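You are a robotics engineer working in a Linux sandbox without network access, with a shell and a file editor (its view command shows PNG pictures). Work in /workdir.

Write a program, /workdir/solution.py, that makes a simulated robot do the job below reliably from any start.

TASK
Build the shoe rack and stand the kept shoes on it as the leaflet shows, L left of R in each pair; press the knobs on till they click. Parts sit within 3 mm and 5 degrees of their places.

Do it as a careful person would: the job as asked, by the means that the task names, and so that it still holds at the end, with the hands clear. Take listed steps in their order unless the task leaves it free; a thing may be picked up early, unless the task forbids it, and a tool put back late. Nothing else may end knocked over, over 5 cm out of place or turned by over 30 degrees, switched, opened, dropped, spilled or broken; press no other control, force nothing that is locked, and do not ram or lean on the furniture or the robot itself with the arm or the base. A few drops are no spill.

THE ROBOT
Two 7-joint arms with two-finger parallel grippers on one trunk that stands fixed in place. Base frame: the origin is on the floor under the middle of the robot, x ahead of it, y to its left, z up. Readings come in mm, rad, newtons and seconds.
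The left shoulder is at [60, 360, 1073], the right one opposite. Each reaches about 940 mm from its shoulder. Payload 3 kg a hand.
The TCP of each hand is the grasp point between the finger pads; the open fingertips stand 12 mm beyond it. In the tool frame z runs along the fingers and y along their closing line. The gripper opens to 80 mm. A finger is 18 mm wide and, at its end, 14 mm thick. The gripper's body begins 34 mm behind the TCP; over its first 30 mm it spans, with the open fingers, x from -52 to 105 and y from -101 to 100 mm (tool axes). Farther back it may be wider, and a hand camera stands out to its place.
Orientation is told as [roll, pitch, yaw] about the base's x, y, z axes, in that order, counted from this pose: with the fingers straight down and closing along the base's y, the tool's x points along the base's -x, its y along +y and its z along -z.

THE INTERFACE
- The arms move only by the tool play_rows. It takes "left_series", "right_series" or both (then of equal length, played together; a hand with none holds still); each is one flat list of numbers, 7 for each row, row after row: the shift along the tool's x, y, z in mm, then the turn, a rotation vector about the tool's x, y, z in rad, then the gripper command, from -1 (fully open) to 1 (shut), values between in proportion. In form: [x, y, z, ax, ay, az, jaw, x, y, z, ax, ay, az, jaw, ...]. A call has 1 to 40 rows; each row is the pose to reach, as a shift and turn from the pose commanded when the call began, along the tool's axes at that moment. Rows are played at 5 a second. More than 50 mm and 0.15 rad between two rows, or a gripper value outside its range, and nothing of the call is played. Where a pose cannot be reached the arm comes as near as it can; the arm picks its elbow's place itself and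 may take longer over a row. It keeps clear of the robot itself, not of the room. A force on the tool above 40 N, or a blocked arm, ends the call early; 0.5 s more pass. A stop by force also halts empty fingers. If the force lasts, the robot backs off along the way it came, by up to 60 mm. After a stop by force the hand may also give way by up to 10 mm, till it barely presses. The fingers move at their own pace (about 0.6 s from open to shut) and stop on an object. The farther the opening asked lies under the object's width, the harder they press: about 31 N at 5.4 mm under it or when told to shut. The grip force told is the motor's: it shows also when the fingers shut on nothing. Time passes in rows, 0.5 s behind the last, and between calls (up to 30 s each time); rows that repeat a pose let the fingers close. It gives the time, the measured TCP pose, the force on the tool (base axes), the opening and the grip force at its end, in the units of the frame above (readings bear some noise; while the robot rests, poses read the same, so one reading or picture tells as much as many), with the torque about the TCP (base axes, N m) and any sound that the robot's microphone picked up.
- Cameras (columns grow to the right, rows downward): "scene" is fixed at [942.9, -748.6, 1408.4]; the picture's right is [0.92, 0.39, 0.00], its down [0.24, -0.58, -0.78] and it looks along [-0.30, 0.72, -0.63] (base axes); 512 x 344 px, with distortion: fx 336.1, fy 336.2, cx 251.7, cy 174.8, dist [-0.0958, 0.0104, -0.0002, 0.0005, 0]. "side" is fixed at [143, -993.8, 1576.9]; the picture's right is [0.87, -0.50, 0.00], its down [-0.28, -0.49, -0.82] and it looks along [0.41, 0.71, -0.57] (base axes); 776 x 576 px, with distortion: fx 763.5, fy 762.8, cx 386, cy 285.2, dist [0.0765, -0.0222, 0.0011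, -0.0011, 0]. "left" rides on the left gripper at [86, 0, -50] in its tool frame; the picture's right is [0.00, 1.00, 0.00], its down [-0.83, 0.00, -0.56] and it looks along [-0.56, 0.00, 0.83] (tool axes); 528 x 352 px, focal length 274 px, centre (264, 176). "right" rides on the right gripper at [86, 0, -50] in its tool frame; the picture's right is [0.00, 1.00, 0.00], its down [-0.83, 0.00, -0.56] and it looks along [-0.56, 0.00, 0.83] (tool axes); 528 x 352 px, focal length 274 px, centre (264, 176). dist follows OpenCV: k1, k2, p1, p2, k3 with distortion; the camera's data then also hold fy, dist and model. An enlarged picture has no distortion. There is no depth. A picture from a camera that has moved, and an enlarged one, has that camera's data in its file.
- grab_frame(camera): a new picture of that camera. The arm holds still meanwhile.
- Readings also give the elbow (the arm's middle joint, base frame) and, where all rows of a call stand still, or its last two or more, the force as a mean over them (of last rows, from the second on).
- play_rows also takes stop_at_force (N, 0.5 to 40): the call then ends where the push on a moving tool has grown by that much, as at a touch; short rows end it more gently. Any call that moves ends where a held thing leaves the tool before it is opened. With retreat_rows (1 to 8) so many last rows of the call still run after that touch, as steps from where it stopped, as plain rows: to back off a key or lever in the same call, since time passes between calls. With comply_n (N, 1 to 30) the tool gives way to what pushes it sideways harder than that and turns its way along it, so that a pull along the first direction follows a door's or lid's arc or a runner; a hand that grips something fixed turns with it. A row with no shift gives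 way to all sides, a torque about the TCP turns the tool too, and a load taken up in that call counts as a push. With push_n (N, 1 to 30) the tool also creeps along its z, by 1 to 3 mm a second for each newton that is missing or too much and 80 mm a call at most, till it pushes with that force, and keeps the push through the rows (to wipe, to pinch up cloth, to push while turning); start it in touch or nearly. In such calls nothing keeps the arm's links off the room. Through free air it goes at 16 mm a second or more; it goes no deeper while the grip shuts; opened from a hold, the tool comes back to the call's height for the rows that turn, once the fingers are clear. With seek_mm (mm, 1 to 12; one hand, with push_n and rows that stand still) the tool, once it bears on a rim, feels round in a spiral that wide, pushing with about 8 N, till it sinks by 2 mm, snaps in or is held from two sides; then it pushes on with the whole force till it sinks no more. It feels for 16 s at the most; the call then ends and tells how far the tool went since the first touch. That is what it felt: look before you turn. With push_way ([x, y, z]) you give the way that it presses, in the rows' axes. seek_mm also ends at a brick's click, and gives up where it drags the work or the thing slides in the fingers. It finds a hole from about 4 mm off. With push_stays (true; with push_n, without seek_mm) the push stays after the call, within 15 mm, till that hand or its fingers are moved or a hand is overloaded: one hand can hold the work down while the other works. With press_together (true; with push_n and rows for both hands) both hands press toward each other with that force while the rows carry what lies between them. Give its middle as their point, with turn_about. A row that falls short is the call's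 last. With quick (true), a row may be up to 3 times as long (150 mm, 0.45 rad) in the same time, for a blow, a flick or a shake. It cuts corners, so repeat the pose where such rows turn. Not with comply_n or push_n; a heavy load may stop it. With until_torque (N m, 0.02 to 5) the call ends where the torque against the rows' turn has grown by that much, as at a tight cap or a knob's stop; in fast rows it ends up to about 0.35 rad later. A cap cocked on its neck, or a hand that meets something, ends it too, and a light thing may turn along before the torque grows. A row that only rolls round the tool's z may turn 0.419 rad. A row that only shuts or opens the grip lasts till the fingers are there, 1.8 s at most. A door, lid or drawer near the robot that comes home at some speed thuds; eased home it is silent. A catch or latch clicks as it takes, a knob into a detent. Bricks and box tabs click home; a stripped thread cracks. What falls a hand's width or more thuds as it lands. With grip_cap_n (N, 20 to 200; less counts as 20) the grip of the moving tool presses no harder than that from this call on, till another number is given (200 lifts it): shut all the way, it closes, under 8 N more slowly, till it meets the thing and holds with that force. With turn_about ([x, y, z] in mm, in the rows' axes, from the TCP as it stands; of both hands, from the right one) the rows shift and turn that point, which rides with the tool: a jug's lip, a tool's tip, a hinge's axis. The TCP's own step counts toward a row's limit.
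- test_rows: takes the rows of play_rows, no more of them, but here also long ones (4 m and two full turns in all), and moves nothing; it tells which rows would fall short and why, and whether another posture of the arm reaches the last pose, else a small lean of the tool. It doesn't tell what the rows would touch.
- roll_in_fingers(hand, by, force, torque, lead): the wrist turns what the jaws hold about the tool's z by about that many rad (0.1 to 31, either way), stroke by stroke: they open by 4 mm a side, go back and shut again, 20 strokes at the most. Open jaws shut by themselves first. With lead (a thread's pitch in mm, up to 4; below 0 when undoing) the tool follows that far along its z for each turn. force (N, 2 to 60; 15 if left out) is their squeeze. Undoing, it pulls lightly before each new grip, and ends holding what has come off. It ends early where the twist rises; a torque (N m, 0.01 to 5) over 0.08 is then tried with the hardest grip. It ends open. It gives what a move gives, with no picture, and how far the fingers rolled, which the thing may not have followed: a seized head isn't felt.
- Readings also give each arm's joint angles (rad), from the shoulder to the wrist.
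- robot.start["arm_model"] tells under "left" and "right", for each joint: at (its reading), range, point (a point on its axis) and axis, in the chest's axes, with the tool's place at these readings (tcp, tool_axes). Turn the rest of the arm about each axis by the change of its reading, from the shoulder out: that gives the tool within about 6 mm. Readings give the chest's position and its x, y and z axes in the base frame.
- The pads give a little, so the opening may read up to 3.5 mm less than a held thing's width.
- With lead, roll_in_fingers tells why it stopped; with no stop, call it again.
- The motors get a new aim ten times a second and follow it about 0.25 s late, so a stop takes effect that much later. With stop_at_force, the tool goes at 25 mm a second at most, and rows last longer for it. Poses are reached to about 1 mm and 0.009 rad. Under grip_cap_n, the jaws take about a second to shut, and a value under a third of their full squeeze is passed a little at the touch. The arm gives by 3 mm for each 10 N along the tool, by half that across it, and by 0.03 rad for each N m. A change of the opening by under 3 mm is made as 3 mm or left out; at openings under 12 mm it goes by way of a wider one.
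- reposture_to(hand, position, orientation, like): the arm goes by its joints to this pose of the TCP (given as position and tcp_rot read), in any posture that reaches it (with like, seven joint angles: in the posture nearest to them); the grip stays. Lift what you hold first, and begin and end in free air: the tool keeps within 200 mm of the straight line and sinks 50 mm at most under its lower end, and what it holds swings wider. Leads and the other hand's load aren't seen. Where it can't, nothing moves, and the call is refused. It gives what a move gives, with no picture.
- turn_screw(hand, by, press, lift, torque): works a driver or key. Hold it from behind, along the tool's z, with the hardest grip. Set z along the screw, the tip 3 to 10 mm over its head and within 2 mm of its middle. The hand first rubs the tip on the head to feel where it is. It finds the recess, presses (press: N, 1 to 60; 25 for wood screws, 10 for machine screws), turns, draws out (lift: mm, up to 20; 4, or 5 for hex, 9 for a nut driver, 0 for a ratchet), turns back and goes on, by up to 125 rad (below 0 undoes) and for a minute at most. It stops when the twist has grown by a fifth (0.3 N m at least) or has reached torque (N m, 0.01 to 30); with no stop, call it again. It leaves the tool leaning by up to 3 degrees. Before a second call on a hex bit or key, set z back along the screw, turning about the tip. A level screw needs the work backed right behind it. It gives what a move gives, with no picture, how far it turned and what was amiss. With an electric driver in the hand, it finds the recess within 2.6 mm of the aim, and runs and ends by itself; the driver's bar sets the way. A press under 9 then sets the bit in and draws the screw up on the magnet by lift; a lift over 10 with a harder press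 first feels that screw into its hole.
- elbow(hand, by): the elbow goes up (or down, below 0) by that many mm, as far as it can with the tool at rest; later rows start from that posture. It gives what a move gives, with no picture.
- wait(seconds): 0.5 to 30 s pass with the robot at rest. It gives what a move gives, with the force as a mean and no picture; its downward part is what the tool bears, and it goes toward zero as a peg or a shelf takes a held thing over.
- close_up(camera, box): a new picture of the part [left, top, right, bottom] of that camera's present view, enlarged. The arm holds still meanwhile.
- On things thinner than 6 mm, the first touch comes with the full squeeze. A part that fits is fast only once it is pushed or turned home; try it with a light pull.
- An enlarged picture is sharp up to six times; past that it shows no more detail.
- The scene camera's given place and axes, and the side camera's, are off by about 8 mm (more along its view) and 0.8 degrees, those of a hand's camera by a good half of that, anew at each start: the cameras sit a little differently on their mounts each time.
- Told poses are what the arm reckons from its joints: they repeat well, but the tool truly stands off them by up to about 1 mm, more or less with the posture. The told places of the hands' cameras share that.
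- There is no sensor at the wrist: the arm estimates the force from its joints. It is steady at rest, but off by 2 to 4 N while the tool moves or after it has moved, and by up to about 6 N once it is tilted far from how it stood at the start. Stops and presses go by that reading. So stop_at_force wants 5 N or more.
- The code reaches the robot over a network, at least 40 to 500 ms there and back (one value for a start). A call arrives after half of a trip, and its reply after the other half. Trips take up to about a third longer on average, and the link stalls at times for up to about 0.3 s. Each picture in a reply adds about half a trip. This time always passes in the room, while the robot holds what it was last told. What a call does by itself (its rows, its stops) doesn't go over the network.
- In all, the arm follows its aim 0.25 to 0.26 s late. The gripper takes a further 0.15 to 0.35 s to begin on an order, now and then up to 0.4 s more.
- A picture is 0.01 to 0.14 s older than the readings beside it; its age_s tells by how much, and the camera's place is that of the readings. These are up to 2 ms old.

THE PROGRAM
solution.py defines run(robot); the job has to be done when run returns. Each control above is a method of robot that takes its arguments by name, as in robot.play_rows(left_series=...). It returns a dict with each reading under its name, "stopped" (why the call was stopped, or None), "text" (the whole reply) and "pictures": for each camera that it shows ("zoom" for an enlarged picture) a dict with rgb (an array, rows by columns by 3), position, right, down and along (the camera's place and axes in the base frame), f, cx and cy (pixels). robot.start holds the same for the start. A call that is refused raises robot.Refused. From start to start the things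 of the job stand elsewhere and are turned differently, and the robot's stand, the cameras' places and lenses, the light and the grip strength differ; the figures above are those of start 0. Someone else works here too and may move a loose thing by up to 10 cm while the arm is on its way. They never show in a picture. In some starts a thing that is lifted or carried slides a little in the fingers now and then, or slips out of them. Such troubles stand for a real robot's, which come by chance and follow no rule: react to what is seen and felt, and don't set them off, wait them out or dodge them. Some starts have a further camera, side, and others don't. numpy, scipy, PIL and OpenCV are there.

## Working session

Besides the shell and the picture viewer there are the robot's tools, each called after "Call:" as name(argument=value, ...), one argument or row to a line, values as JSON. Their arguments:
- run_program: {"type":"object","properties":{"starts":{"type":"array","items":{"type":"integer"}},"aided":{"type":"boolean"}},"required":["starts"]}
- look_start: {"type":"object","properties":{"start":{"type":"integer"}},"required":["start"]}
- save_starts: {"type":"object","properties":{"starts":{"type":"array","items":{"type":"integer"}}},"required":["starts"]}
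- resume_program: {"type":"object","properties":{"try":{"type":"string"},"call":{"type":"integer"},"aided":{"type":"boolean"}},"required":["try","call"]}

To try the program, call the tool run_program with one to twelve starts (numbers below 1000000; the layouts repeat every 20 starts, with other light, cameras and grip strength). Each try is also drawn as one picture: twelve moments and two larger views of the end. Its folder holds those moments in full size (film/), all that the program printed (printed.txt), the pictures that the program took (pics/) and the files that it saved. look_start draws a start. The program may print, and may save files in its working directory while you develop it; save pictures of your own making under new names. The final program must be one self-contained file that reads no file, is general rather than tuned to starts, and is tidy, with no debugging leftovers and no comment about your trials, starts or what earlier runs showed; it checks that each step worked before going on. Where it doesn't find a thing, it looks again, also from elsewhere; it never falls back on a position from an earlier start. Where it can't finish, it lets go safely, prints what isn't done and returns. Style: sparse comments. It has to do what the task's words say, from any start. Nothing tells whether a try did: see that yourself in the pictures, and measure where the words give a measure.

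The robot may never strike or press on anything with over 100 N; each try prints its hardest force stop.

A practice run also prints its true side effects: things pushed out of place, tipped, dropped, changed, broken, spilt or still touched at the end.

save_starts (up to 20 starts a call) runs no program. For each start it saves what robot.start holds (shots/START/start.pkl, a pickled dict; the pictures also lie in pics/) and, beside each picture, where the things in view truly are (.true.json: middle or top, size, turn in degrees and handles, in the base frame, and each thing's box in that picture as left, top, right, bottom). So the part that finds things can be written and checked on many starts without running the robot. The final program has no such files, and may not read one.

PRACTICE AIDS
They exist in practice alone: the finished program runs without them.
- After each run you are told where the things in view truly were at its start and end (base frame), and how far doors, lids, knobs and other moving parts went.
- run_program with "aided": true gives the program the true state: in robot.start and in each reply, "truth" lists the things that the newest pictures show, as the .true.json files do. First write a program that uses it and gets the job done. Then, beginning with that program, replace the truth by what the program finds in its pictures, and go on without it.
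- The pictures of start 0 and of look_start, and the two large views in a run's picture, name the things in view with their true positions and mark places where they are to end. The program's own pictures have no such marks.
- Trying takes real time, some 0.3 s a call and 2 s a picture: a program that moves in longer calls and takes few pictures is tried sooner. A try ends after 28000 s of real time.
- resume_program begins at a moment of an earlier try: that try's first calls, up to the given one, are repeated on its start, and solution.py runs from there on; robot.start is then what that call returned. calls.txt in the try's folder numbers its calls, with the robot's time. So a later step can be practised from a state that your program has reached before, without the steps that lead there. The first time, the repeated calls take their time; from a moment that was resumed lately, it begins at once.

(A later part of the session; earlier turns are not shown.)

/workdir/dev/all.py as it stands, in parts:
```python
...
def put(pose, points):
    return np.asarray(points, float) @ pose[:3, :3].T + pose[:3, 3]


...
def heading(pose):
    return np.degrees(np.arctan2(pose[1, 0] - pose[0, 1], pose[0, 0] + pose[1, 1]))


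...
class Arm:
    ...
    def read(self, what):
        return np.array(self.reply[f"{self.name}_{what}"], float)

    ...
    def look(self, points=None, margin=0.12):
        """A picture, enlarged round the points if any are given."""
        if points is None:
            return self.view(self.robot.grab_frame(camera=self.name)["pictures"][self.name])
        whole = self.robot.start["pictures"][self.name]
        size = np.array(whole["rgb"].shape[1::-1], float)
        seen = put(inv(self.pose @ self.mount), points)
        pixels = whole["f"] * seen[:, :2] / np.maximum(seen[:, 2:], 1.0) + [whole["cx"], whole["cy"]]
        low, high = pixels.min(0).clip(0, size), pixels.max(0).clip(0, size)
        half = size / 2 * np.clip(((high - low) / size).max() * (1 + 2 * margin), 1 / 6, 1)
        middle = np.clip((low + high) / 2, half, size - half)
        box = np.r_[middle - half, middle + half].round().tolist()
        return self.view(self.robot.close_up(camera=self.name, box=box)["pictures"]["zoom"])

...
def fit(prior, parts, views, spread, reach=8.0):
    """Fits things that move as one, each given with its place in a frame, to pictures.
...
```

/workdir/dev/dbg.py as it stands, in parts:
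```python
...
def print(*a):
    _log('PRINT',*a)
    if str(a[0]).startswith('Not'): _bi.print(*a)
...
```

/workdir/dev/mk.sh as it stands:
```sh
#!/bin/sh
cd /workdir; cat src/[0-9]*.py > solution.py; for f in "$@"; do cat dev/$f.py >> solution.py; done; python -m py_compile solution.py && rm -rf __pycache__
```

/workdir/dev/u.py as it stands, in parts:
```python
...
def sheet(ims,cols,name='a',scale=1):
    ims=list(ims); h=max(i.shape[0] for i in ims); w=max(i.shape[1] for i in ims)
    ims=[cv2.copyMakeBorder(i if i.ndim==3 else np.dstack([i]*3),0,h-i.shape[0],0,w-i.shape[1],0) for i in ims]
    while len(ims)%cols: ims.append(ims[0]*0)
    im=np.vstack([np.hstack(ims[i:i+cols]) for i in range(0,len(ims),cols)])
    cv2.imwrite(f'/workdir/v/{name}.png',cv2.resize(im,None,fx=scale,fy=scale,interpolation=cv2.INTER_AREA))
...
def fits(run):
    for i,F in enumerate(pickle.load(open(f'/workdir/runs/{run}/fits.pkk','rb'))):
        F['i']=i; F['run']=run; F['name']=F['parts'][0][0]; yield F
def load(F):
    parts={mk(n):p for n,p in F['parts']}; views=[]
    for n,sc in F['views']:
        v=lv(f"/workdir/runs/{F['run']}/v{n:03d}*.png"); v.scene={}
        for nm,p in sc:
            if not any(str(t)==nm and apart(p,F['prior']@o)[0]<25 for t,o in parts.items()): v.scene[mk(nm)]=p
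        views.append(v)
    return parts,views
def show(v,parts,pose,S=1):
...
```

View /workdir/runs/029_start103/film.png

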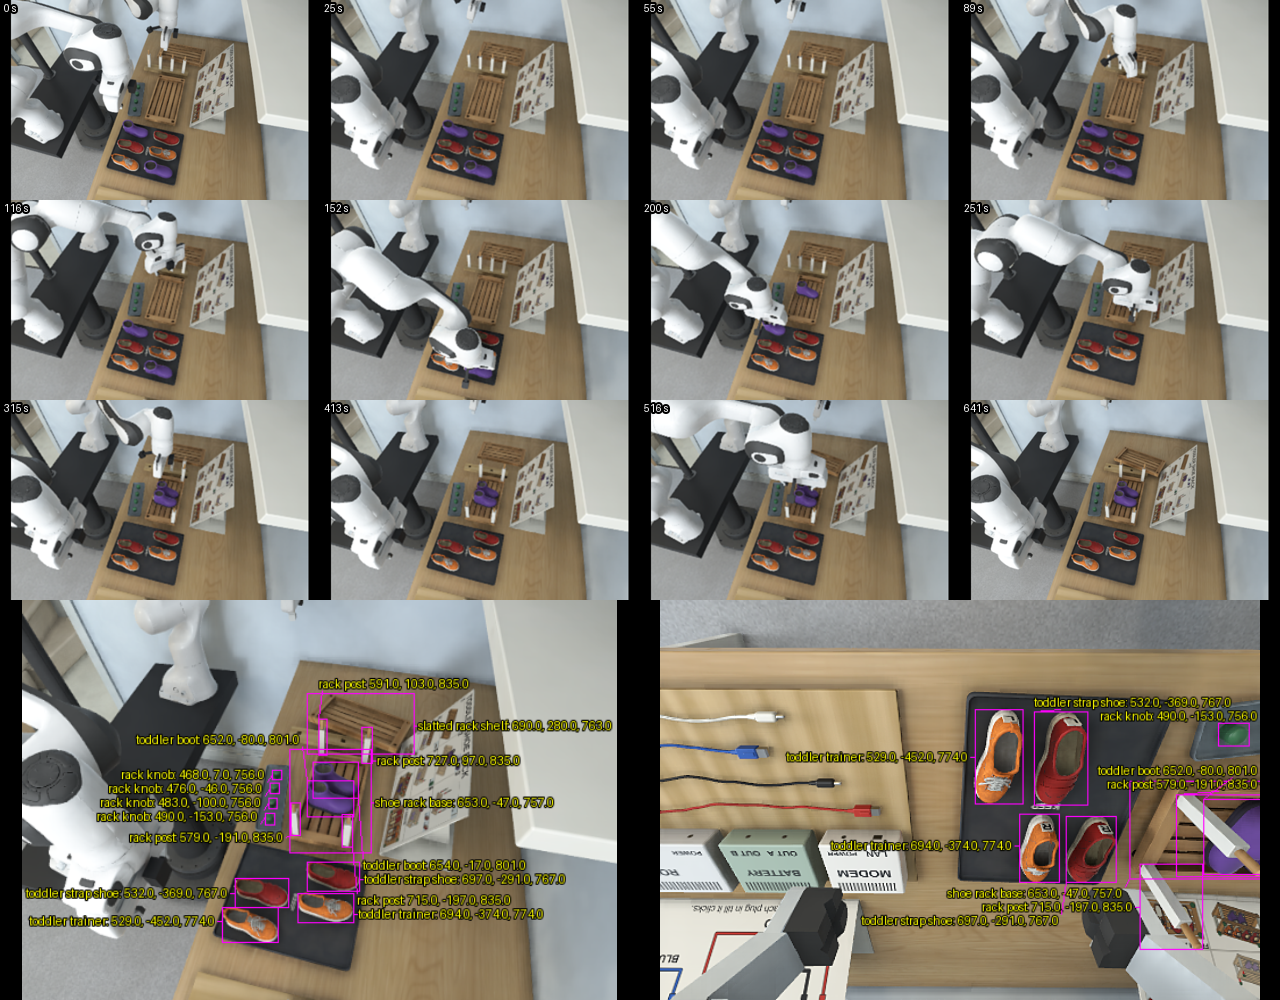

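```bash
cd /workdir && cp solution.py /workdir/dev/good_029.py && dev/mk.sh dbg
```

```text
(no output)
```

Call:
run_program(
  starts=[103,104,108,111],
  aided=true,
)

```text
start 103: the program ran to its end; ended at 966 s after 418 calls; force stops 0; side effects: none; picture: runs/030_start103/film.png
truly, at the start (base frame, mm): shoe rack base middle [653.0, -47.0, 757.0], turned -92.0 degrees; slatted rack shelf middle [693.0, 367.0, 751.0], turned -95.0 degrees; rack post middle [498.0, 185.0, 823.0], turned -93.0 degrees; rack post middle [573.0, 182.0, 823.0], turned -93.0 degrees; rack post middle [648.0, 178.0, 823.0], turned -93.0 degrees; rack post middle [723.0, 175.0, 823.0], turned -93.0 degrees; toddler boot middle [691.0, -458.0, 784.0], turned -88.0 degrees; toddler boot middle [535.0, -285.0, 784.0], turned -95.0 degrees; toddler strap shoe middle [532.0, -369.0, 767.0], turned -89.0 degrees; toddler strap shoe middle [697.0, -291.0, 767.0], turned -94.0 degrees; toddler trainer middle [529.0, -452.0, 774.0], turned -96.0 degrees; toddler trainer middle [694.0, -374.0, 774.0], turned -90.0 degrees; rack knob middle [468.0, 7.0, 756.0], turned 98.0 degrees; rack knob middle [476.0, -46.0, 756.0], turned 98.0 degrees; rack knob middle [483.0, -100.0, 756.0], turned 98.0 degrees; rack knob middle [490.0, -153.0, 756.0], turned 98.0 degrees
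truly, at the end (base frame, mm): shoe rack base middle [653.0, -47.0, 757.0], turned -92.0 degrees; slatted rack shelf middle [653.0, -47.0, 890.0], turned 178.0 degrees; rack post middle [715.0, -197.0, 835.0], turned -92.0 degrees; rack post middle [727.0, 97.0, 835.0], turned -93.0 degrees; rack post middle [579.0, -191.0, 835.0], turned -92.0 degrees; rack post middle [591.0, 103.0, 835.0], turned -93.0 degrees; toddler boot middle [654.0, -17.0, 801.0], turned -92.0 degrees; toddler boot middle [652.0, -81.0, 801.0], turned -93.0 degrees; toddler strap shoe middle [655.0, 49.0, 911.0], turned -93.0 degrees; toddler strap shoe middle [654.0, -11.0, 911.0], turned -93.0 degrees; toddler trainer middle [652.0, -83.0, 918.0], turned -92.0 degrees; toddler trainer middle [649.0, -146.0, 918.0], turned -93.0 degrees; rack knob middle [727.0, 97.0, 914.0], turned 159.0 degrees; rack knob middle [591.0, 103.0, 914.0], turned 150.0 degrees; rack knob middle [579.0, -191.0, 914.0], turned 127.0 degrees; rack knob middle [715.0, -197.0, 914.0], turned 126.0 degrees

start 104: the program ran to its end; ended at 758 s after 350 calls; force stops 0; side effects: none; picture: runs/030_start104/film.png
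truly, at the start (base frame, mm): shoe rack base middle [699.0, 69.0, 757.0], turned -90.0 degrees; slatted rack shelf middle [710.0, 480.0, 751.0], turned 105.0 degrees; rack post middle [544.0, 280.0, 823.0], turned -88.0 degrees; rack post middle [619.0, 283.0, 823.0], turned -88.0 degrees; rack post middle [694.0, 286.0, 823.0], turned -88.0 degrees; rack post middle [769.0, 288.0, 823.0], turned -88.0 degrees; toddler boot middle [745.0, -343.0, 784.0], turned -86.0 degrees; toddler boot middle [584.0, -176.0, 784.0], turned -93.0 degrees; toddler strap shoe middle [583.0, -260.0, 767.0], turned -87.0 degrees; toddler strap shoe middle [746.0, -177.0, 767.0], turned -92.0 degrees; toddler trainer middle [583.0, -343.0, 774.0], turned -94.0 degrees; toddler trainer middle [745.0, -260.0, 774.0], turned -88.0 degrees; rack knob middle [548.0, 122.0, 756.0], turned 90.0 degrees; rack knob middle [547.0, 68.0, 756.0], turned 90.0 degrees; rack knob middle [547.0, 14.0, 756.0], turned 90.0 degrees; rack knob middle [547.0, -40.0, 756.0], turned 90.0 degrees
truly, at the end (base frame, mm): shoe rack base middle [699.0, 69.0, 757.0], turned -90.0 degrees; slatted rack shelf middle [699.0, 69.0, 890.0], turned 0.0 degrees; rack post middle [767.0, -78.0, 835.0], turned -90.0 degrees; rack post middle [767.0, 216.0, 835.0], turned -90.0 degrees; rack post middle [631.0, -79.0, 835.0], turned -90.0 degrees; rack post middle [631.0, 215.0, 835.0], turned -90.0 degrees; toddler boot middle [697.0, 100.0, 801.0], turned -88.0 degrees; toddler boot middle [699.0, 36.0, 801.0], turned -90.0 degrees; toddler strap shoe middle [698.0, 167.0, 911.0], turned -90.0 degrees; toddler strap shoe middle [699.0, 103.0, 911.0], turned -89.0 degrees; toddler trainer middle [700.0, 33.0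, 918.0], turned -90.0 degrees; toddler trainer middle [698.0, -30.0, 918.0], turned -90.0 degrees; rack knob middle [767.0, 216.0, 914.0], turned 57.0 degrees; rack knob middle [631.0, 215.0, 914.0], turned 24.0 degrees; rack knob middle [631.0, -79.0, 914.0], turned 31.0 degrees; rack knob middle [767.0, -78.0, 914.0], turned 118.0 degrees

start 108: the program ran to its end; ended at 935 s after 421 calls; force stops 0; side effects: none; picture: runs/030_start108/film.png
truly, at the start (base frame, mm): shoe rack base middle [712.0, 105.0, 757.0], turned -84.0 degrees; slatted rack shelf middle [677.0, 522.0, 751.0], turned 105.0 degrees; rack post middle [532.0, 326.0, 823.0], turned -89.0 degrees; rack post middle [607.0, 327.0, 823.0], turned -89.0 degrees; rack post middle [682.0, 328.0, 823.0], turned -89.0 degrees; rack post middle [757.0, 329.0, 823.0], turned -89.0 degrees; toddler boot middle [739.0, -303.0, 784.0], turned -86.0 degrees; toddler boot middle [577.0, -136.0, 784.0], turned -93.0 degrees; toddler strap shoe middle [577.0, -220.0, 767.0], turned -87.0 degrees; toddler strap shoe middle [739.0, -136.0, 767.0], turned -92.0 degrees; toddler trainer middle [577.0, -303.0, 774.0], turned -94.0 degrees; toddler trainer middle [739.0, -219.0, 774.0], turned -88.0 degrees; rack knob middle [529.0, 146.0, 756.0], turned 87.0 degrees; rack knob middle [526.0, 92.0, 756.0], turned 87.0 degrees; rack knob middle [524.0, 38.0, 756.0], turned 87.0 degrees; rack knob middle [521.0, -16.0, 756.0], turned 87.0 degrees
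truly, at the end (base frame, mm): shoe rack base middle [712.0, 105.0, 757.0], turned -84.0 degrees; slatted rack shelf middle [712.0, 105.0, 890.0], turned 6.0 degrees; rack post middle [796.0, -34.0, 835.0], turned -173.0 degrees; rack post middle [763.0, 258.0, 835.0], turned -83.0 degrees; rack post middle [661.0, -49.0, 835.0], turned -84.0 degrees; rack post middle [628.0, 243.0, 835.0], turned -84.0 degrees; toddler boot middle [708.0, 136.0, 801.0], turned -83.0 degrees; toddler boot middle [715.0, 72.0, 801.0], turned -84.0 degrees; toddler strap shoe middle [701.0, 202.0, 911.0], turned -83.0 degrees; toddler strap shoe middle [707.0, 140.0, 911.0], turned -83.0 degrees; toddler trainer middle [715.0, 69.0, 918.0], turned -83.0 degrees; toddler trainer middle [723.0, 7.0, 918.0], turned -84.0 degrees; rack knob middle [763.0, 258.0, 914.0], turned 68.0 degrees; rack knob middle [628.0, 243.0, 914.0], turned 159.0 degrees; rack knob middle [661.0, -49.0, 914.0], turned 89.0 degrees; rack knob middle [796.0, -34.0, 914.0], turned 66.0 degrees

start 111: the program ran to its end; ended at 469 s after 217 calls; force stops 0; side effects: none; picture: runs/030_start111/film.png
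truly, at the start (base frame, mm): shoe rack base middle [623.0, -57.0, 757.0], turned -96.0 degrees; slatted rack shelf middle [578.0, 340.0, 751.0], turned 98.0 degrees; rack post middle [438.0, 183.0, 823.0], turned -88.0 degrees; rack post middle [513.0, 186.0, 823.0], turned -88.0 degrees; rack post middle [588.0, 189.0, 823.0], turned -88.0 degrees; rack post middle [663.0, 193.0, 823.0], turned -88.0 degrees; toddler boot middle [626.0, -457.0, 784.0], turned -86.0 degrees; toddler boot middle [465.0, -289.0, 784.0], turned -93.0 degrees; toddler strap shoe middle [465.0, -373.0, 767.0], turned -87.0 degrees; toddler strap shoe middle [627.0, -290.0, 767.0], turned -92.0 degrees; toddler trainer middle [464.0, -456.0, 774.0], turned -94.0 degrees; toddler trainer middle [627.0, -373.0, 774.0], turned -88.0 degrees; rack knob middle [434.0, 15.0, 756.0], turned 88.0 degrees; rack knob middle [432.0, -39.0, 756.0], turned 88.0 degrees; rack knob middle [431.0, -93.0, 756.0], turned 88.0 degrees; rack knob middle [429.0, -147.0, 756.0], turned 88.0 degrees
truly, at the end (base frame, mm): shoe rack base middle [623.0, -57.0, 757.0], turned -96.0 degrees; slatted rack shelf middle [578.0, 340.0, 751.0], turned 98.0 degrees; rack post middle [676.0, -210.0, 835.0], turned -96.0 degrees; rack post middle [704.0, 83.0, 835.0], turned -96.0 degrees; rack post middle [588.0, 189.0, 823.0], turned -88.0 degrees; rack post middle [663.0, 192.0, 823.0], turned -88.0 degrees; toddler boot middle [626.0, -26.0, 801.0], turned -95.0 degrees; toddler boot middle [620.0, -89.0, 801.0], turned -96.0 degrees; toddler strap shoe middle [465.0, -373.0, 767.0], turned -87.0 degrees; toddler strap shoe middle [627.0, -290.0, 767.0], turned -92.0 degrees; toddler trainer middle [464.0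, -456.0, 774.0], turned -94.0 degrees; toddler trainer middle [627.0, -373.0, 774.0], turned -88.0 degrees; rack knob middle [434.0, 15.0, 756.0], turned 88.0 degrees; rack knob middle [432.0, -39.0, 756.0], turned 88.0 degrees; rack knob middle [431.0, -93.0, 756.0], turned 88.0 degrees; rack knob middle [429.0, -147.0, 756.0], turned 88.0 degrees
Not done: post, post, shelf, knob, knob, knob, knob, strap shoe L, strap shoe R, trainer L, trainer R
```

```bash
cd /workdir && dev/pr 030 | cut -c1-900; grep -n -i "blocked\|outside" runs/030_start1*/joints.txt | cut -c1-330 | head
```

```text
103:
104:
108:
111: 76 OUT; 154 post did not go into its socket;+++++++ 217 Not done: post, post, shelf, knob, knob, knob, knob, st;
```

```bash
cd /workdir && dev/lg 030_start111 108 175 | cut -c1-200
```

```text
 108 take-jaws right [439.2, 183.6, 868.0] [0. 0. 92.] F [0.0, 0.5, 2.1] w 17.0 34.8 t242 el [185 -148 1288]
 111 fit124 line_up-rack [45] s1.00 [0.5 0.3 0.] [-0. -0. -0.] err [0.6 0.6] z -0.2 yaw 0.3 tilt 0.0/0
 112 fit125 attempt-fit_post post [45, 46] s1.00 [0.1 -0.4 1.6] [-0.2 -0. -0.] err [0.1 1.1] z -0.3 yaw 0.1 tilt 0.1/0
 114 lower-feel right [676.5, -209.2, 881.3] [-0. 0. 84.] F [-0.6, 0.3, 6.6] w 17.0 35.0 t256 el [265 -261 1307]
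 118 fit126 rack [47] s0.95 [-0.4 -0.4 0.3] [0.1 0.1 0.1] err [0.2 0.3] z 0.0 yaw 0.4 tilt 0.1/0
 118 fit127 attempt-inspect boot L [47] s0.72 [0.7 -0.1 0.2] [-0. -0.1 0.8] err [0.9 0.4] z 0.3 yaw 0.1 tilt 0.1/0
 118 fit128 attempt-inspect boot R [47] s0.73 [1.3 -0.5 -0.] [-0.1 -0.1 -0.] err [1.3 0.3] z 0.0 yaw 0.3 tilt 0.0/0
 121 fit129 attempt-sight post [48] s1.00 [0.2 1.5 -0.2] [-0. -0.1 -1.6] err [-0.7 -0.6] z -0.4 yaw 0.9 tilt 0.1/0
 121 fit130 attempt-sight post [48] s1.00 [0.1 -0.1 -0.1] [-0. -0. -0.1] err [-0.7 -0.7] z -0.5 yaw 0.9 tilt 0.2/0
 123 fit131 attempt-sight post [48, 49] s1.00 [0.2 -0.2 -0.1] [-0. -0.1 -1.2] err [-0.5 -0.8] z -0.5 yaw -0.3 tilt 0.1/0
 123 fit132 attempt-sight post [49] s1.00 [0.5 -0.3 -0.2] [0. -0. 0.2] err [0. -1.1] z -0.7 yaw -0.1 tilt 0.1/0
 126 take-feel left [511.8, 184.8, 868.1] [-0. 0. -88.] F [1.5, 1.1, 1.7] w 33.9 0.1 t289 el [184 301 1369]
 127 take-jaws left [511.8, 184.8, 868.3] [-0. -0. -88.] F [1.5, 0.8, 1.7] w 17.3 35.4 t291 el [184 301 1369]
 130 fit133 line_up-rack [50] s1.00 [-0.8 -0.9 0.] [0. -0. 0.] err [-0.7 -0.6] z -0.2 yaw 0.4 tilt 0.0/0
 131 fit134 attempt-fit_post post [50, 51] s1.00 [-0.1 -0.7 0.3] [-1.1 -0. -0.1] err [-0.9 -1.5] z -0.5 yaw -0.1 tilt 1.2/1
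 133 lower-feel left [705.2, 81.4, 894.2] [-1. -0. -96.] F [1.8, 0.6, 0.9] w 17.0 34.7 TOUCH t305 el [292 236 1267]
 134 lower-feel left [705.3, 81.5, 880.4] [-1. -0. -96.] F [0.8, 3.5, 6.1] w 17.0 34.9 t307 el [295 233 1260]
 138 fit135 rack [52] s0.97 [-0.9 -0.6 -0.5] [-0. 0.3 -0.4] err [-1.7 -1.1] z -0.8 yaw -0.1 tilt 0.3/0
 138 fit136 attempt-inspect boot L [52] s0.70 [0.7 -0. 0.2] [-0. -0.1 0.8] err [-0.5 -0.8] z -0.5 yaw -0.2 tilt 0.2/0
 138 fit137 attempt-inspect boot R [52] s0.76 [1.4 -0.8 -0.] [-0.1 -0.1 0.2] err [-0.5 -1.3] z -0.7 yaw 0.1 tilt 0.2/0
 141 fit138 attempt-sight post [53] s1.00 [0.9 1.9 -0.1] [-0. -0.1 -1.6] err [-0.4 -0.3] z -0.3 yaw -0.0 tilt 0.1/0
 141 fit139 attempt-sight post [53] s1.00 [0. -0. -0.] [-0. -0. -0.] err [-0.4 -0.3] z -0.4 yaw -0.0 tilt 0.1/0
 143 fit140 attempt-sight post [53, 54] s1.00 [0.2 -0.3 -0.3] [0. -0. -1.5] err [-0.2 -0.6] z -0.6 yaw -1.5 tilt 0.0/0
 143 fit141 attempt-sight post [54] s1.00 [0.3 -0.1 -0.] [0. -0. 1.3] err [0.1 -0.7] z -0.6 yaw -0.3 tilt 0.1/0
 146 take-feel left [587.8, 188.8, 867.9] [0. -0. -89.] F [0.9, 3.3, 1.4] w 33.6 0.1 t335 el [221 270 1341]
 147 take-jaws left [587.7, 188.7, 867.8] [0. -0. -89.] F [1.1, 3.2, 1.3] w 17.0 34.6 t337 el [221 270 1341]
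 150 fit142 line_up-rack [55] s0.91 [1.7 0.2 -0.] [0. 0. 0.] err [0.1 -1.1] z -0.3 yaw -0.1 tilt 0.0/0
 151 fit143 attempt-fit_post post [55, 56] s0.67 [0. -1. 0.1] [-0. 0. -0.3] err [-1.2 -0.8] z 16.7 yaw -6.9 tilt 0.2/0
 151 fit144 attempt-fit_post post [55, 56] s0.67 [0. -0.9 -1.] [0. -0.1 -0.3] err [-1.2 -0.9] z 13.7 yaw -6.9 tilt 0.2/0
 151 fit145 attempt-fit_post post [55, 56] s0.87 [-0. -0.7 6.] [0.1 0.4 -0.8] err [-1.1 -0.5] z 2.7 yaw -6.4 tilt 0.3/0
 151 fit146 attempt-fit_post post [55, 56] s0.99 [0.1 -0.6 5.4] [0.1 -0.2 -1.4] err [-0.9 -1.1] z -0.7 yaw -5.8 tilt 0.4/0
 153 lower-feel left [540.6, -197.7, 923.6] [0. 0. -97.] F [2.2, 2.4, 1.5] w 9.0 35.3 TOUCH t351 el [226 141 1249]
 154 lower-feel left [540.7, -197.5, 923.6] [0. 0. -97.] F [1.3, 1.8, 0.3] w 9.0 35.1 TOUCH t352 el [226 141 1249]
 154 PRINT Trouble: the post did not go into its socket
 155 recover-jaws left [540.6, -196.6, 923.3] [0. 0. -97.] F [0.6, 0.8, 1.8] w 9.0 35.0 t354 el [225 141 1250]
 159 fit147 line_up-rack [57] s1.00 [0.6 -0.1 0.] [-0. 0. 0.] err [0.7 -1.2] z -0.2 yaw -0.0 tilt 0.0/0
 160 fit148 attempt-fit_post post [57, 58] s0.63 [0. -0.7 -0.1] [0.3 0.3 -0.3] err [-0.8 -0.4] z 17.2 yaw -7.2 tilt 0.6/0
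 160 fit149 attempt-fit_post post [57, 58] s0.81 [-0.1 -0.6 3.5] [0.5 1.3 -0.5] err [-0.7 0.6] z 9.6 yaw -6.9 tilt 1.6/0
 160 fit150 attempt-fit_post post [57, 58] s0.81 [0. -0.7 3.8] [0.3 0.4 -0.6] err [-0.8 -0.1] z 5.3 yaw -6.8 tilt 0.7/0
 160 fit151 attempt-fit_post post [57, 58] s0.82 [0. -0.6 1.6] [0.3 0.1 -0.7] err [-0.7 -0.5] z 3.5 yaw -6.7 tilt 0.4/0
 160 fit152 attempt-fit_post post [57, 58] s0.97 [0.2 -0.4 1.9] [0.3 -0.6 -1.2] err [-0.6 -1.3] z -0.8 yaw -6.2 tilt 0.4/0
 162 lower-feel left [541.2, -197.8, 923.5] [0. 0. -97.] F [0.4, 1.7, -0.1] w 9.0 34.6 TOUCH t366 el [229 142 1248]
 163 lower-feel left [541.2, -197.8, 923.5] [0. 0. -97.] F [0.9, 1.4, 0.8] w 9.0 35.3 TOUCH t367 el [229 143 1249]
 163 PRINT Trouble: the post did not go into its socket
 164 recover-jaws left [541.0, -197.0, 923.6] [0. 0. -97.] F [0.8, 2.0, 0.2] w 9.0 34.8 t369 el [227 143 1250]
 167 fit153 line_up-rack [59] s1.00 [-0.3 0.1 0.] [-0. 0. 0.] err [0.4 -1.1] z -0.2 yaw -0.0 tilt 0.0/0
 168 fit154 attempt-fit_post post [59, 60] s0.65 [0. -0.9 -0.3] [0.4 -0. -0.3] err [-1.6 -0.2] z 17.2 yaw -7.1 tilt 1.0/0
 168 fit155 attempt-fit_post post [59, 60] s0.83 [-0.1 -0.6 2.2] [0.8 1.4 -0.5] err [-1.5 1.3] z 10.7 yaw -6.8 tilt 2.4/0
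 168 fit156 attempt-fit_post post [59, 60] s0.80 [-0. -0.8 4.] [0.5 0.3 -0.6] err [-1.5 0.3] z 4.9 yaw -6.8 tilt 1.3/0
 168 fit157 attempt-fit_post post [59, 60] s0.85 [0.1 -0.7 3.7] [0.5 -0.4 -0.9] err [-1.5 -0.4] z 1.1 yaw -6.5 tilt 0.6/0
 168 fit158 attempt-fit_post post [59, 60] s0.93 [0.1 -0.6 1.7] [0.5 -0.7 -1.1] err [-1.5 -0.7] z -0.9 yaw -6.3 tilt 0.3/0
 170 lower-feel left [541.3, -198.6, 923.4] [0. 1. -97.] F [2.0, 2.1, 1.2] w 9.0 35.2 TOUCH t378 el [230 143 1247]
 171 lower-feel left [541.2, -198.3, 923.4] [0. 1. -97.] F [0.4, 1.5, 0.1] w 9.0 35.1 TOUCH t380 el [231 143 1247]
 171 PRINT Trouble: the post did not go into its socket
 172 recover-jaws left [541.2, -198.3, 923.4] [0. 1. -97.] F [0.2, 1.7, -0.1] w 9.0 35.6 t382 el [231 143 1247]
 175 fit159 line_up-rack [61] s1.00 [-0. -0.1 0.] [-0. 0. 0.] err [0.4 -1.2] z -0.2 yaw -0.0 tilt 0.0/0
```

```bash
cd /workdir && cat dev/u.py; dev/lg 030_start111 175 220 | grep -v fit | cut -c1-150
```

```text
import pickle,glob,json,sys,os
_src=''.join(open(f).read() for f in sorted(glob.glob('/workdir/src/[0-9]*.py')))
exec(compile(_src,'/workdir/dev/all.py','exec')); open('/workdir/dev/all.py','w').write(_src)
np.set_printoptions(precision=2,suppress=True,linewidth=170)
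def lv(f):
    f=glob.glob(f)[0] if '*' in f else f
    f=os.path.splitext(f)[0]; d=pickle.load(open(f+'.pk','rb')); d['rgb']=cv2.imread(f+'.png')[:,:,::-1]
    v=View(d,d.get('told',MOUNT),d['mount'],d['width']); v.d=d; v.truth=d['truth']; v.raw=d['rgb']; v.file=f; return v
def sv(s,cam):
    d=pickle.load(open(f'/workdir/shots/{s}/start.pkl','rb')); p=d['pictures'][cam]
    v=View(p,MOUNT,MOUNT,79.9); v=View(p,MOUNT,rough_mount(v),79.9); v.raw=p['rgb']; v.truth=json.load(open(f'/workdir/shots/{s}/pics/000_{cam}.true.json'))['things']; return v
def tpose(t,top=False):
    return rigid([*t['centre'][:2],t['foot_top_z'][int(top)]])@turn(yaw=t['yaw']+(0 if 'shelf' in t['name'] else 90))
def canvas(v,S=1): return cv2.resize(np.ascontiguousarray(v.raw[:,:,::-1]),None,fx=S,fy=S,interpolation=cv2.INTER_CUBIC)
def dots(im,pts,col=(0,255,0),S=1,r=14):
    for u in pts:
        if abs(u).max()<5000: cv2.circle(im,tuple(int(round(((a+.5)*S-.5)*16)) for a in u),r,col,-1,cv2.LINE_AA,4)
    return im
def sheet(ims,cols,name='a',scale=1):
    ims=list(ims); h=max(i.shape[0] for i in ims); w=max(i.shape[1] for i in ims)
    ims=[cv2.copyMakeBorder(i if i.ndim==3 else np.dstack([i]*3),0,h-i.shape[0],0,w-i.shape[1],0) for i in ims]
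    while len(ims)%cols: ims.append(ims[0]*0)
    im=np.vstack([np.hstack(ims[i:i+cols]) for i in range(0,len(ims),cols)])
    cv2.imwrite(f'/workdir/v/{name}.png',cv2.resize(im,None,fx=scale,fy=scale,interpolation=cv2.INTER_AREA))
def mk(name):
    if name=='hand': return Hand(80)
    if name[-2:] in(' L',' R'): return Shoe(name[:-2],1 if name[-1]=='L' else -1)
    return dict(base=Base,shelf=Shelf,post=Post,knob=Knob)[name]()
def fits(run):
    for i,F in enumerate(pickle.load(open(f'/workdir/runs/{run}/fits.pkk','rb'))):
        F['i']=i; F['run']=run; F['name']=F['parts'][0][0]; yield F
def load(F):
    parts={mk(n):p for n,p in F['parts']}; views=[]
    for n,sc in F['views']:
        v=lv(f"/workdir/runs/{F['run']}/v{n:03d}*.png"); v.scene={}
        for nm,p in sc:
            if not any(str(t)==nm and apart(p,F['prior']@o)[0]<25 for t,o in parts.items()): v.scene[mk(nm)]=p
        views.append(v)
    return parts,views
def show(v,parts,pose,S=1):
    im=canvas(v,S)
    for t,o in parts.items():
        P=pose@o; e=t.edges(v,P); e=e[v.shows(v.pixels(put(P,e[:,:3])))]
        for other,pl in {**v.scene,**{p:pose@parts[p] for p in parts}}.items():
            if len(e) and (other is not t or isinstance(t,Frame)): e=e[~other.hides(pl,at(v.camera),put(P,e[:,:3]))]
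        if not len(e): continue
        sc=v.scale(put(P,e[:,:3].mean(0))); m=find_edges(v,t.image(v),P,e,max(1.2*sc,2.5),t.contrast)
        dots(im,v.pixels(put(P,e[:,:3])),(255,0,255),S); dots(im,v.pixels(put(P,m[0]))[abs(edge_misfit(v,P,m))<1.5*np.clip(sc,1,4)],(0,255,0),S,16)
    return im
def showfits(run,ids,S=1):
    return [show(v,load(F)[0],F['pose'],S) for F in fits(run) if F['i'] in ids for v in load(F)[1]]
 178 lower-feel left [541.1, -196.3, 924.9] [1. 1. -97.] F [0.8, 2.2, 0.5] w 9.0 34.0 TOUCH t391 el [231 147 1251]
 179 lower-feel left [540.6, -196.2, 924.9] [1. 1. -97.] F [0.2, 1.1, 1.8] w 9.0 35.2 TOUCH t393 el [230 147 1253]
 179 PRINT Trouble: the post did not go into its socket
 180 recover-jaws left [540.6, -196.2, 924.9] [1. 1. -97.] F [0.0, 1.5, 1.8] w 9.0 35.3 t394 el [230 146 1252]
 186 lower-feel left [541.0, -199.1, 923.0] [0. -0. -97.] F [0.2, 2.7, 0.6] w 9.0 35.0 TOUCH t404 el [235 147 1249]
 187 lower-feel left [541.3, -199.0, 922.9] [0. -0. -97.] F [-0.9, 1.3, 0.5] w 9.0 35.1 TOUCH t406 el [234 148 1249]
 187 PRINT Trouble: the post did not go into its socket
 188 recover-jaws left [541.2, -197.9, 923.6] [0. -0. -97.] F [0.4, 0.9, 0.2] w 9.0 35.3 t408 el [235 149 1250]
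 194 lower-feel left [542.1, -195.7, 924.9] [1. -0. -97.] F [0.6, 2.2, 1.6] w 9.0 34.9 TOUCH t417 el [234 152 1253]
 194 PRINT Trouble: the post did not go into its socket
 195 recover-jaws left [542.1, -195.8, 924.9] [1. -0. -97.] F [0.4, 1.9, 1.5] w 9.0 35.1 t419 el [234 152 1253]
 201 lower-feel left [540.0, -198.2, 926.0] [0. -0. -98.] F [1.0, 2.2, 0.7] w 9.0 35.0 TOUCH t430 el [236 153 1253]
 202 lower-feel left [539.8, -198.4, 926.0] [0. -0. -97.] F [2.1, 0.6, -1.0] w 9.0 34.9 TOUCH t432 el [237 152 1251]
 202 PRINT Trouble: the post did not go into its socket
 203 recover-jaws left [539.5, -197.5, 925.8] [0. -0. -97.] F [1.5, 1.2, 0.4] w 9.0 34.6 t433 el [236 153 1253]
 209 lower-feel left [543.5, -197.4, 927.3] [0. -0. -97.] F [1.0, 1.8, -0.3] w 9.0 35.2 TOUCH t444 el [240 154 1251]
 210 lower-feel left [543.7, -197.8, 927.1] [0. -0. -97.] F [0.6, 1.5, 0.7] w 9.0 35.7 TOUCH t446 el [241 154 1249]
 210 PRINT Trouble: the post did not go into its socket
 211 recover-jaws left [543.3, -196.9, 927.0] [0. -0. -97.] F [1.0, 1.4, -0.4] w 9.0 35.0 t447 el [239 153 1251]
 214 set_down-feel left [587.6, 188.4, 914.9] [-0. -1. -90.] F [1.3, 1.5, 0.1] w 9.0 35.2 TOUCH t459 el [202 300 1360]
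 217 PRINT Not done: post, post, shelf, knob, knob, knob, knob, strap shoe L, strap shoe R, trainer L, trainer R
```

```bash
cd /workdir && ls runs/030_start111/v05[56]*; python dev/m.py 2>&1 | tail -1; cat dev/m.py
```

```text
runs/030_start111/v055_line_up-view.pk
runs/030_start111/v055_line_up-view.png
runs/030_start111/v056_fit_post-view.pk
runs/030_start111/v056_fit_post-view.png
IndexError: list index out of range
import sys,cv2,numpy as np
# usage: m.py out cols [r] [sSCALE] files...
out,cols=sys.argv[1],int(sys.argv[2]); fs=sys.argv[3:]; rot=False; sc=1
while True:
    if fs[0]=='r': rot=True; fs=fs[1:]
    elif fs[0][0]=='s' and fs[0][1].isdigit(): sc=float(fs[0][1:]); fs=fs[1:]
    else: break
ims=[]
for f in fs:
    im=cv2.imread(f)
    if rot: im=im[::-1,::-1].copy()
    if sc!=1: im=cv2.resize(im,None,fx=sc,fy=sc,interpolation=cv2.INTER_AREA if sc<1 else cv2.INTER_CUBIC)
    cv2.putText(im,f.split('/')[-1][:-4],(3,14),0,0.45,(0,255,255),1); ims.append(im)
h=max(i.shape[0] for i in ims); w=max(i.shape[1] for i in ims)
ims=[cv2.copyMakeBorder(i,0,h-i.shape[0],0,w-i.shape[1],0) for i in ims]
while len(ims)%cols: ims.append(ims[0]*0)
cv2.imwrite('/workdir/v/'+out+'.png',np.vstack([np.hstack(ims[i:i+cols]) for i in range(0,len(ims),cols)]))
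```

```bash
cd /workdir && cat > dev/t28.py <<'E'
exec(open('/workdir/dev/u.py').read())
R='030_start111'; ims=[]
last={}
for F in fits(R):
    if 'fit_post' in F['who'] and F['name']=='post': last[F['views'][0][0]]=F
for F in list(last.values())[2:7]:
    parts,views=load(F); post,off=next(iter(parts.items()))
    t=min([t for t in views[-1].truth if 'post' in t['name']],key=lambda t:-t['centre'][2])
    o=[]
    for sp in (0.5,2,5,10):
        tool,s=fit(F['pose'],parts,views,(0.3,0.3,2,0.4,1.5,sp),3.0)
        P=tool@off; o.append(f"{(heading(P)-t['yaw']+45)%90-45:.1f} s{s:.2f} {(put(P,[0,0,60])-t['centre'])[:2]}")
    print(F['i'],o)
    if not ims: ims=[show(v,parts,tool,1) for v in views]
sheet(ims,2)
E
OMP_NUM_THREADS=1 python dev/t28.py
```

```text
146 ['-4.6 s1.00 [-0.86 -1.07]', '-0.6 s0.99 [-0.48 -0.92]', '-0.1 s0.99 [-0.43 -0.9 ]', '-0.1 s0.99 [-0.42 -0.89]']
152 ['-4.9 s0.99 [-0.49 -1.24]', '-0.9 s0.96 [-0.11 -1.2 ]', '-0.4 s0.97 [-0.07 -1.18]', '-0.4 s0.97 [-0.06 -1.18]']
158 ['-5.1 s0.97 [-1.35 -0.65]', '-0.9 s0.97 [-0.92 -0.58]', '-0.4 s0.97 [-0.88 -0.56]', '-0.3 s0.97 [-0.87 -0.55]']
164 ['-5.3 s0.93 [-0.81 -0.94]', '-0.9 s0.99 [-0.34 -0.87]', '-0.4 s1.00 [-0.3  -0.84]', '-0.3 s1.00 [-0.29 -0.84]']
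170 ['-5.4 s0.99 [-0.87 -1.58]', '-1.0 s0.99 [-0.42 -1.47]', '-0.5 s0.99 [-0.38 -1.44]', '-0.5 s1.00 [-0.37 -1.44]']
```

View /workdir/v/a.png

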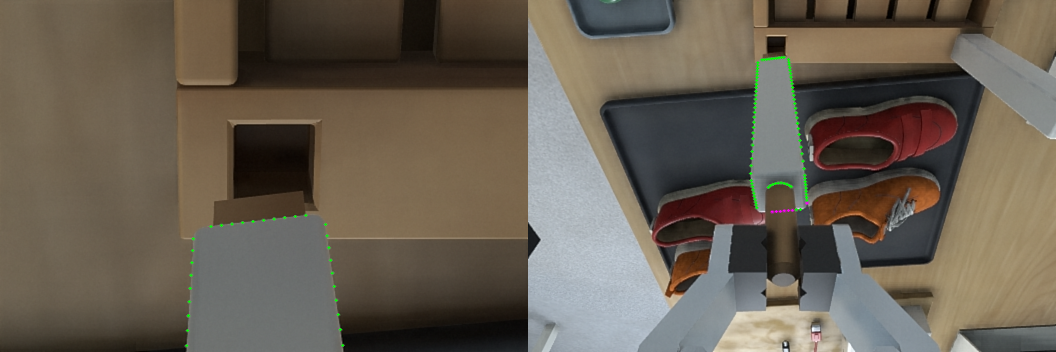

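```bash
cd /workdir && cat > dev/seq.py <<'E'
import sys,json,glob,numpy as np
# seq.py RUN FROM TO: calls of a clean run with the tool pose at each picture
r=sys.argv[1]; a,b=int(sys.argv[2]),int(sys.argv[3]); o=''
fs=sorted(f for f in glob.glob(f'/workdir/runs/{r}/pics/*.json') if '/000_' not in f)
P={int(f.split('/')[-1][:3]):f for f in fs}
for l in open(f'/workdir/runs/{r}/calls.txt'):
    n,t,_,k=l.split()[:4]; n=int(n)
    if not a<=n<=b: continue
    if n in P:
        d=json.load(open(P[n])); o+=f" {n}:{k[0]}{np.int32(d['position']).tolist()}y{np.degrees(np.arctan2(d['right'][1],d['right'][0]))-90:.0f} ".replace(', ',',')
    else: o+={'p':'.','e':'E'}.get(k[0],k[0])
print(o)
E
ls runs/029_start111/pics | tail -4; python dev/seq.py 029_start111 0 260; sed -n 1,3p runs/030_start111/joints.txt | cut -c1-200
```

```text
437_zoom.json
437_zoom.png
438_zoom.json
438_zoom.png
. 2:g[442,229,1163]y-0  3:c[442,229,1163]y-0  4:c[442,229,1163]y-0 .c 7:p[442,229,1163]y-0 .gc 11:c[444,-229,1163]y-0  12:p[444,-229,1163]y-0  13:c[444,-229,1163]y-0 . 15:g[444,-229,1163]y-0 cc 18:c[442,229,1163]y-0  19:p[442,229,1163]y-0  20:p[442,229,1163]y-0  21:g[442,229,1163]y-0 c.g 25:p[442,169,1163]y-0  26:p[442,169,1163]y-0 c. 29:p[438,-9,1136]y30 c.c 33:p[631,65,1069]y-96 ..c 37:p[536,-126,1029]y39 .c 40:p[526,-49,994]y-6 c.gcc 46:c[609,-182,1070]y84 ccc 50:p[553,25,1030]y-51 c. 53:c[529,-48,995]y-6 . 55:c[396,-367,1143]y0 . 57:p[396,-367,1143]y0  58:p[396,-367,1143]y0  59:p[396,-367,1143]y0  60:p[396,-367,1143]y0  61:p[396,-367,1143]y0  62:p[396,-367,1143]y0 .. 65:p[505,-45,1054]y-6 cc 68:p[605,-615,974]y-266 c 70:p[599,-544,904]y-267 c..........cc. 85:c[506,-44,1054]y-6  86:p[506,-44,1054]y-6 c. 89:p[423,-443,975]y86 . 91:p[428,-372,905]y87 ..cc.....c..c 105:p[506,-45,1054]y-6  106:c[506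,-45,1054]y-6 . 108:p[433,25,1049]y88 .. 111:p[443,97,978]y-268 .cc.... 119:p[669,-295,986]y84  120:c[669,-295,986]y84 ..c.c.. 128:p[506,-46,1053]y-5 .. 131:p[499,340,1048]y-86 cc 134:p[507,272,978]y-87 ....c.. 142:c[711,168,986]y-96  143:p[711,168,986]y-96 c..... 150:p[503,-47,1052]y-5 cc. 154:p[577,343,1047]y-87 . 156:p[583,275,977]y-88 .c..gcE 164:p[547,-111,986]y-95  165:g[547,-111,986]y-95 ccc.c. 172:c[503,-46,1053]y-6 .. 175:p[654,346,1049]y-88 .. 178:p[657,279,978]y-88 ...ccc 185:p[576,181,984]y-96  186:c[575,181,985]y-96 cc..cc 193:c[502,-46,1052]y-6 ... 197:p[403,312,1162]y-0  198:p[403,312,1162]y-0 c. 201:g[593,-338,1147]y84  202:p[593,-338,1147]y84  203:e[593,-338,1147]y84  204:p[593,-338,1147]y84 . 206:c[431,240,908]y7 . 208:c[500,249,839]y7 ......c.... 220:p[593,-338,1147]y84  221:p[593,-338,1147]y84  222:p[593,-338,1147]y84 . 224:c[593,-338,1147]y84  225:p[593,-338,1147]y84  226:e[593,-338,1147]y84 .c 229:p[593,-338,1147]y84  230:c[593,-338,1147]y84  231:p[593,-338,1147]y84 .....c 238:p[526,-46,1129]y-5 . 240:p[345,-28,1103]y-0 .... 245:p[297,-234,918]y33 c 247:p[357,-194,848]y33 .E.c.c. 255:p[625,-281,1006]y54 ....c
1 play_ left [ 520  229 1100] [ 0 10  0] [ 100  350 1397] [ 15  -7   0 121   2  76  13] left joints allow a turn about the tool's z of: [3.84, -1.745]
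5 play_ left [ 520  229 1100] [0 9 0] [ 100  350 1397] [ 15  -7   0 121   2  76  13] left joints allow a turn about the tool's z of: [3.84, -1.745]
7 play_ left [ 520  229 1100] [0 9 0] [ 100  350 1397] [ 15  -7   0 121   2  76  13] left joints allow a turn about the tool's z of: [3.84, -1.745]
```

View /workdir/runs/029_start111/film.png

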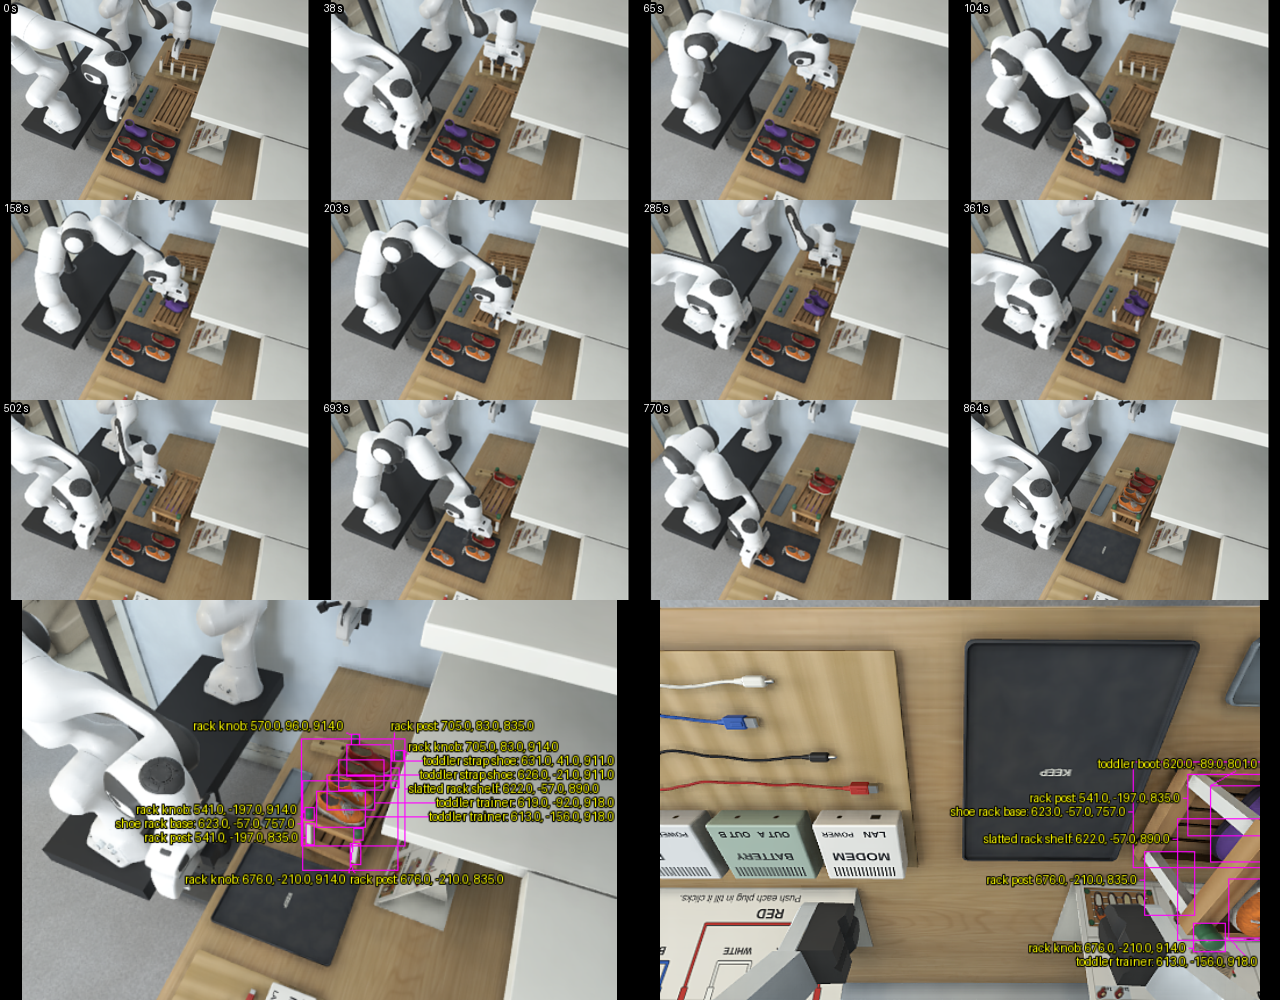

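```bash
cd /workdir && cat > dev/seq.py <<'E'
import sys,json,glob,numpy as np
# seq.py RUN FROM TO: calls of a clean run with the tool pose at each picture
r=sys.argv[1]; a,b=int(sys.argv[2]),int(sys.argv[3]); o=''; last=None
fs=sorted(f for f in glob.glob(f'/workdir/runs/{r}/pics/*.json') if '/000_' not in f)
calls=[l.split() for l in open(f'/workdir/runs/{r}/calls.txt')]
Z=iter([f for f in fs if 'zoom' in f]); t0=0
for c in calls:
    n,k=int(c[0]),c[3]; s={'p':f'{float(c[1])-t0:.0f} ','e':'E '}.get(k[0],k[0]+' '); t0=float(c[1])
    if k=='close_up':
        d=json.load(open(next(Z))); p=f"{np.int32(d['position']).tolist()}y{(np.degrees(np.arctan2(d['right'][1],d['right'][0]))+90)%360-180:.0f} ".replace(', ',',')
        s='c ' if p==last else f'\n{n}:'+p; last=p
    if a<=n<=b: o+=s
print(o.replace('\n',' | '))
E
ls runs/029_start111/pics/*zoom.png | wc -l; grep -c close_up runs/029_start111/calls.txt; python dev/seq.py 029_start111 0 400
```

```text
107
107
2 g  | 3:[442,229,1163]y-0 c 3 c 2 3 g  | 10:[444,-229,1163]y-0 c 3 c 2 g  | 16:[442,229,1163]y-0 c c 4 2 g  | 22:[442,169,1163]y-0 4 g 6 2  | 27:[631,65,1069]y-96 5 2  | 30:[536,-126,1029]y39 4  | 32:[526,-49,994]y-6 5 3 6  | 36:[609,-182,1070]y84 5 2  | 39:[553,25,1030]y-51 4  | 41:[529,-48,995]y-6 5 g  | 44:[396,-367,1143]y0 c c c c c 5  | 51:[505,-45,1054]y-6 6  | 53:[605,-615,974]y94 3  | 55:[599,-544,904]y93 2 2 2 2 2 7 3 2 2 6  | 66:[506,-44,1054]y-6 c 6  | 69:[423,-443,975]y86 4  | 71:[428,-372,905]y87 2 1 2 2 2 6 3 2 2 6  | 82:[506,-45,1054]y-6 c 5  | 85:[433,25,1049]y88 3  | 87:[443,97,978]y92 2 2 3 2 2 8  | 94:[669,-295,986]y84 c 3 2 3 2 6  | 101:[506,-46,1053]y-5 5 6  | 104:[499,340,1048]y-86 3  | 106:[507,272,978]y-87 2 2 3 2 2 7  | 113:[711,168,986]y-96 c 3 2 2 3 6  | 120:[503,-47,1052]y-5 4 3  |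 123:[577,343,1047]y-87 3  | 125:[583,275,977]y-88 2 2 3 2 2 7  | 132:[547,-111,986]y-95 c 3 2 2 2 6  | 139:[503,-46,1053]y-6 4 3  | 142:[654,346,1049]y-88 3  | 144:[657,279,978]y-88 3 2 3 2 2 5  | 151:[576,181,984]y-96  | 152:[575,181,985]y-96 3 2 2 2 6  | 158:[502,-46,1052]y-6 4 3 g  | 162:[403,312,1162]y-0 E 5 g  | 166:[593,-338,1147]y84 c c 5  | 170:[431,240,908]y7 3  | 172:[500,249,839]y7 3 2 2 2 1 2 2 7 4  | 182:[593,-338,1147]y84 c c 2 c c c 2 2 c c c 3 2 2 5 6  | 199:[526,-46,1129]y-5 3 g 4 E 3 5  | 206:[297,-234,918]y33 3  | 208:[357,-194,848]y33 3 2 2 2 2 6  | 215:[625,-281,1006]y54 2 2 3 1 2 2 1 5  | 224:[528,-47,1130]y-5 5 E 6  | 228:[439,170,918]y-93 4  | 230:[436,101,863]y-93 2 2 2 2 2 6  | 237:[668,162,1006]y-65 2 2 3 1 2 2 1 5  | 246:[525,-49,1129]y-6 4 2 E 6  | 251:[361,-233,919]y63 2  | 253:[394,-170,939]y63 2 2 2 2 2 5  | 260:[490,-267,1006]y54 2 2 1 3 1 2 2 1 5  | 270:[528,-47,1129]y-6 7  | 272:[436,-196,933]y92 4  | 274:[428,-122,848]y92 3 1 2 2 2 5  | 281:[563,10,1007]y85 2 2 3 1 2 2 1 6  | 290:[528,-47,1130]y-5 6  | 292:[303,-380,940]y2 4  | 294:[356,-375,870]y2 3 2 2 2 2 8 3 2 2 4  | 305:[527,-47,1130]y-6 c 7  | 308:[565,-445,938]y88 4  | 310:[566,-373,868]y87 3 2 2 2 2 7 3 2 2 6  | 321:[527,-47,1129]y-5 c 3  | 324:[449,-3,1081]y-7 4  | 326:[521,-10,1011]y-8 3 2 2 2 2 2 3 2 3 2  | 337:[527,-48,1129]y-5 c 6  | 340:[293,-443,948]y-4 E 3  | 343:[355,-446,879]y-5 2 2 2 2 2 8 3 2 2 2  | 354:[528,-48,1129]y-6 c 5  | 357:[446,-381,948]y2 3  | 359:[515,-379,879]y2 3 2 2 2 2 6 3 2 2 4  | 370:[528,-48,1129]y-5  | 371:[528,-48,1130]y-5 3  | 373:[435,-140,1091]y-6 4  | 375:[505,-147,1022]y-5 3 2 2 2 2 2 3 2 2 4  | 386:[527,-47,1129]y-5 c 4 
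```

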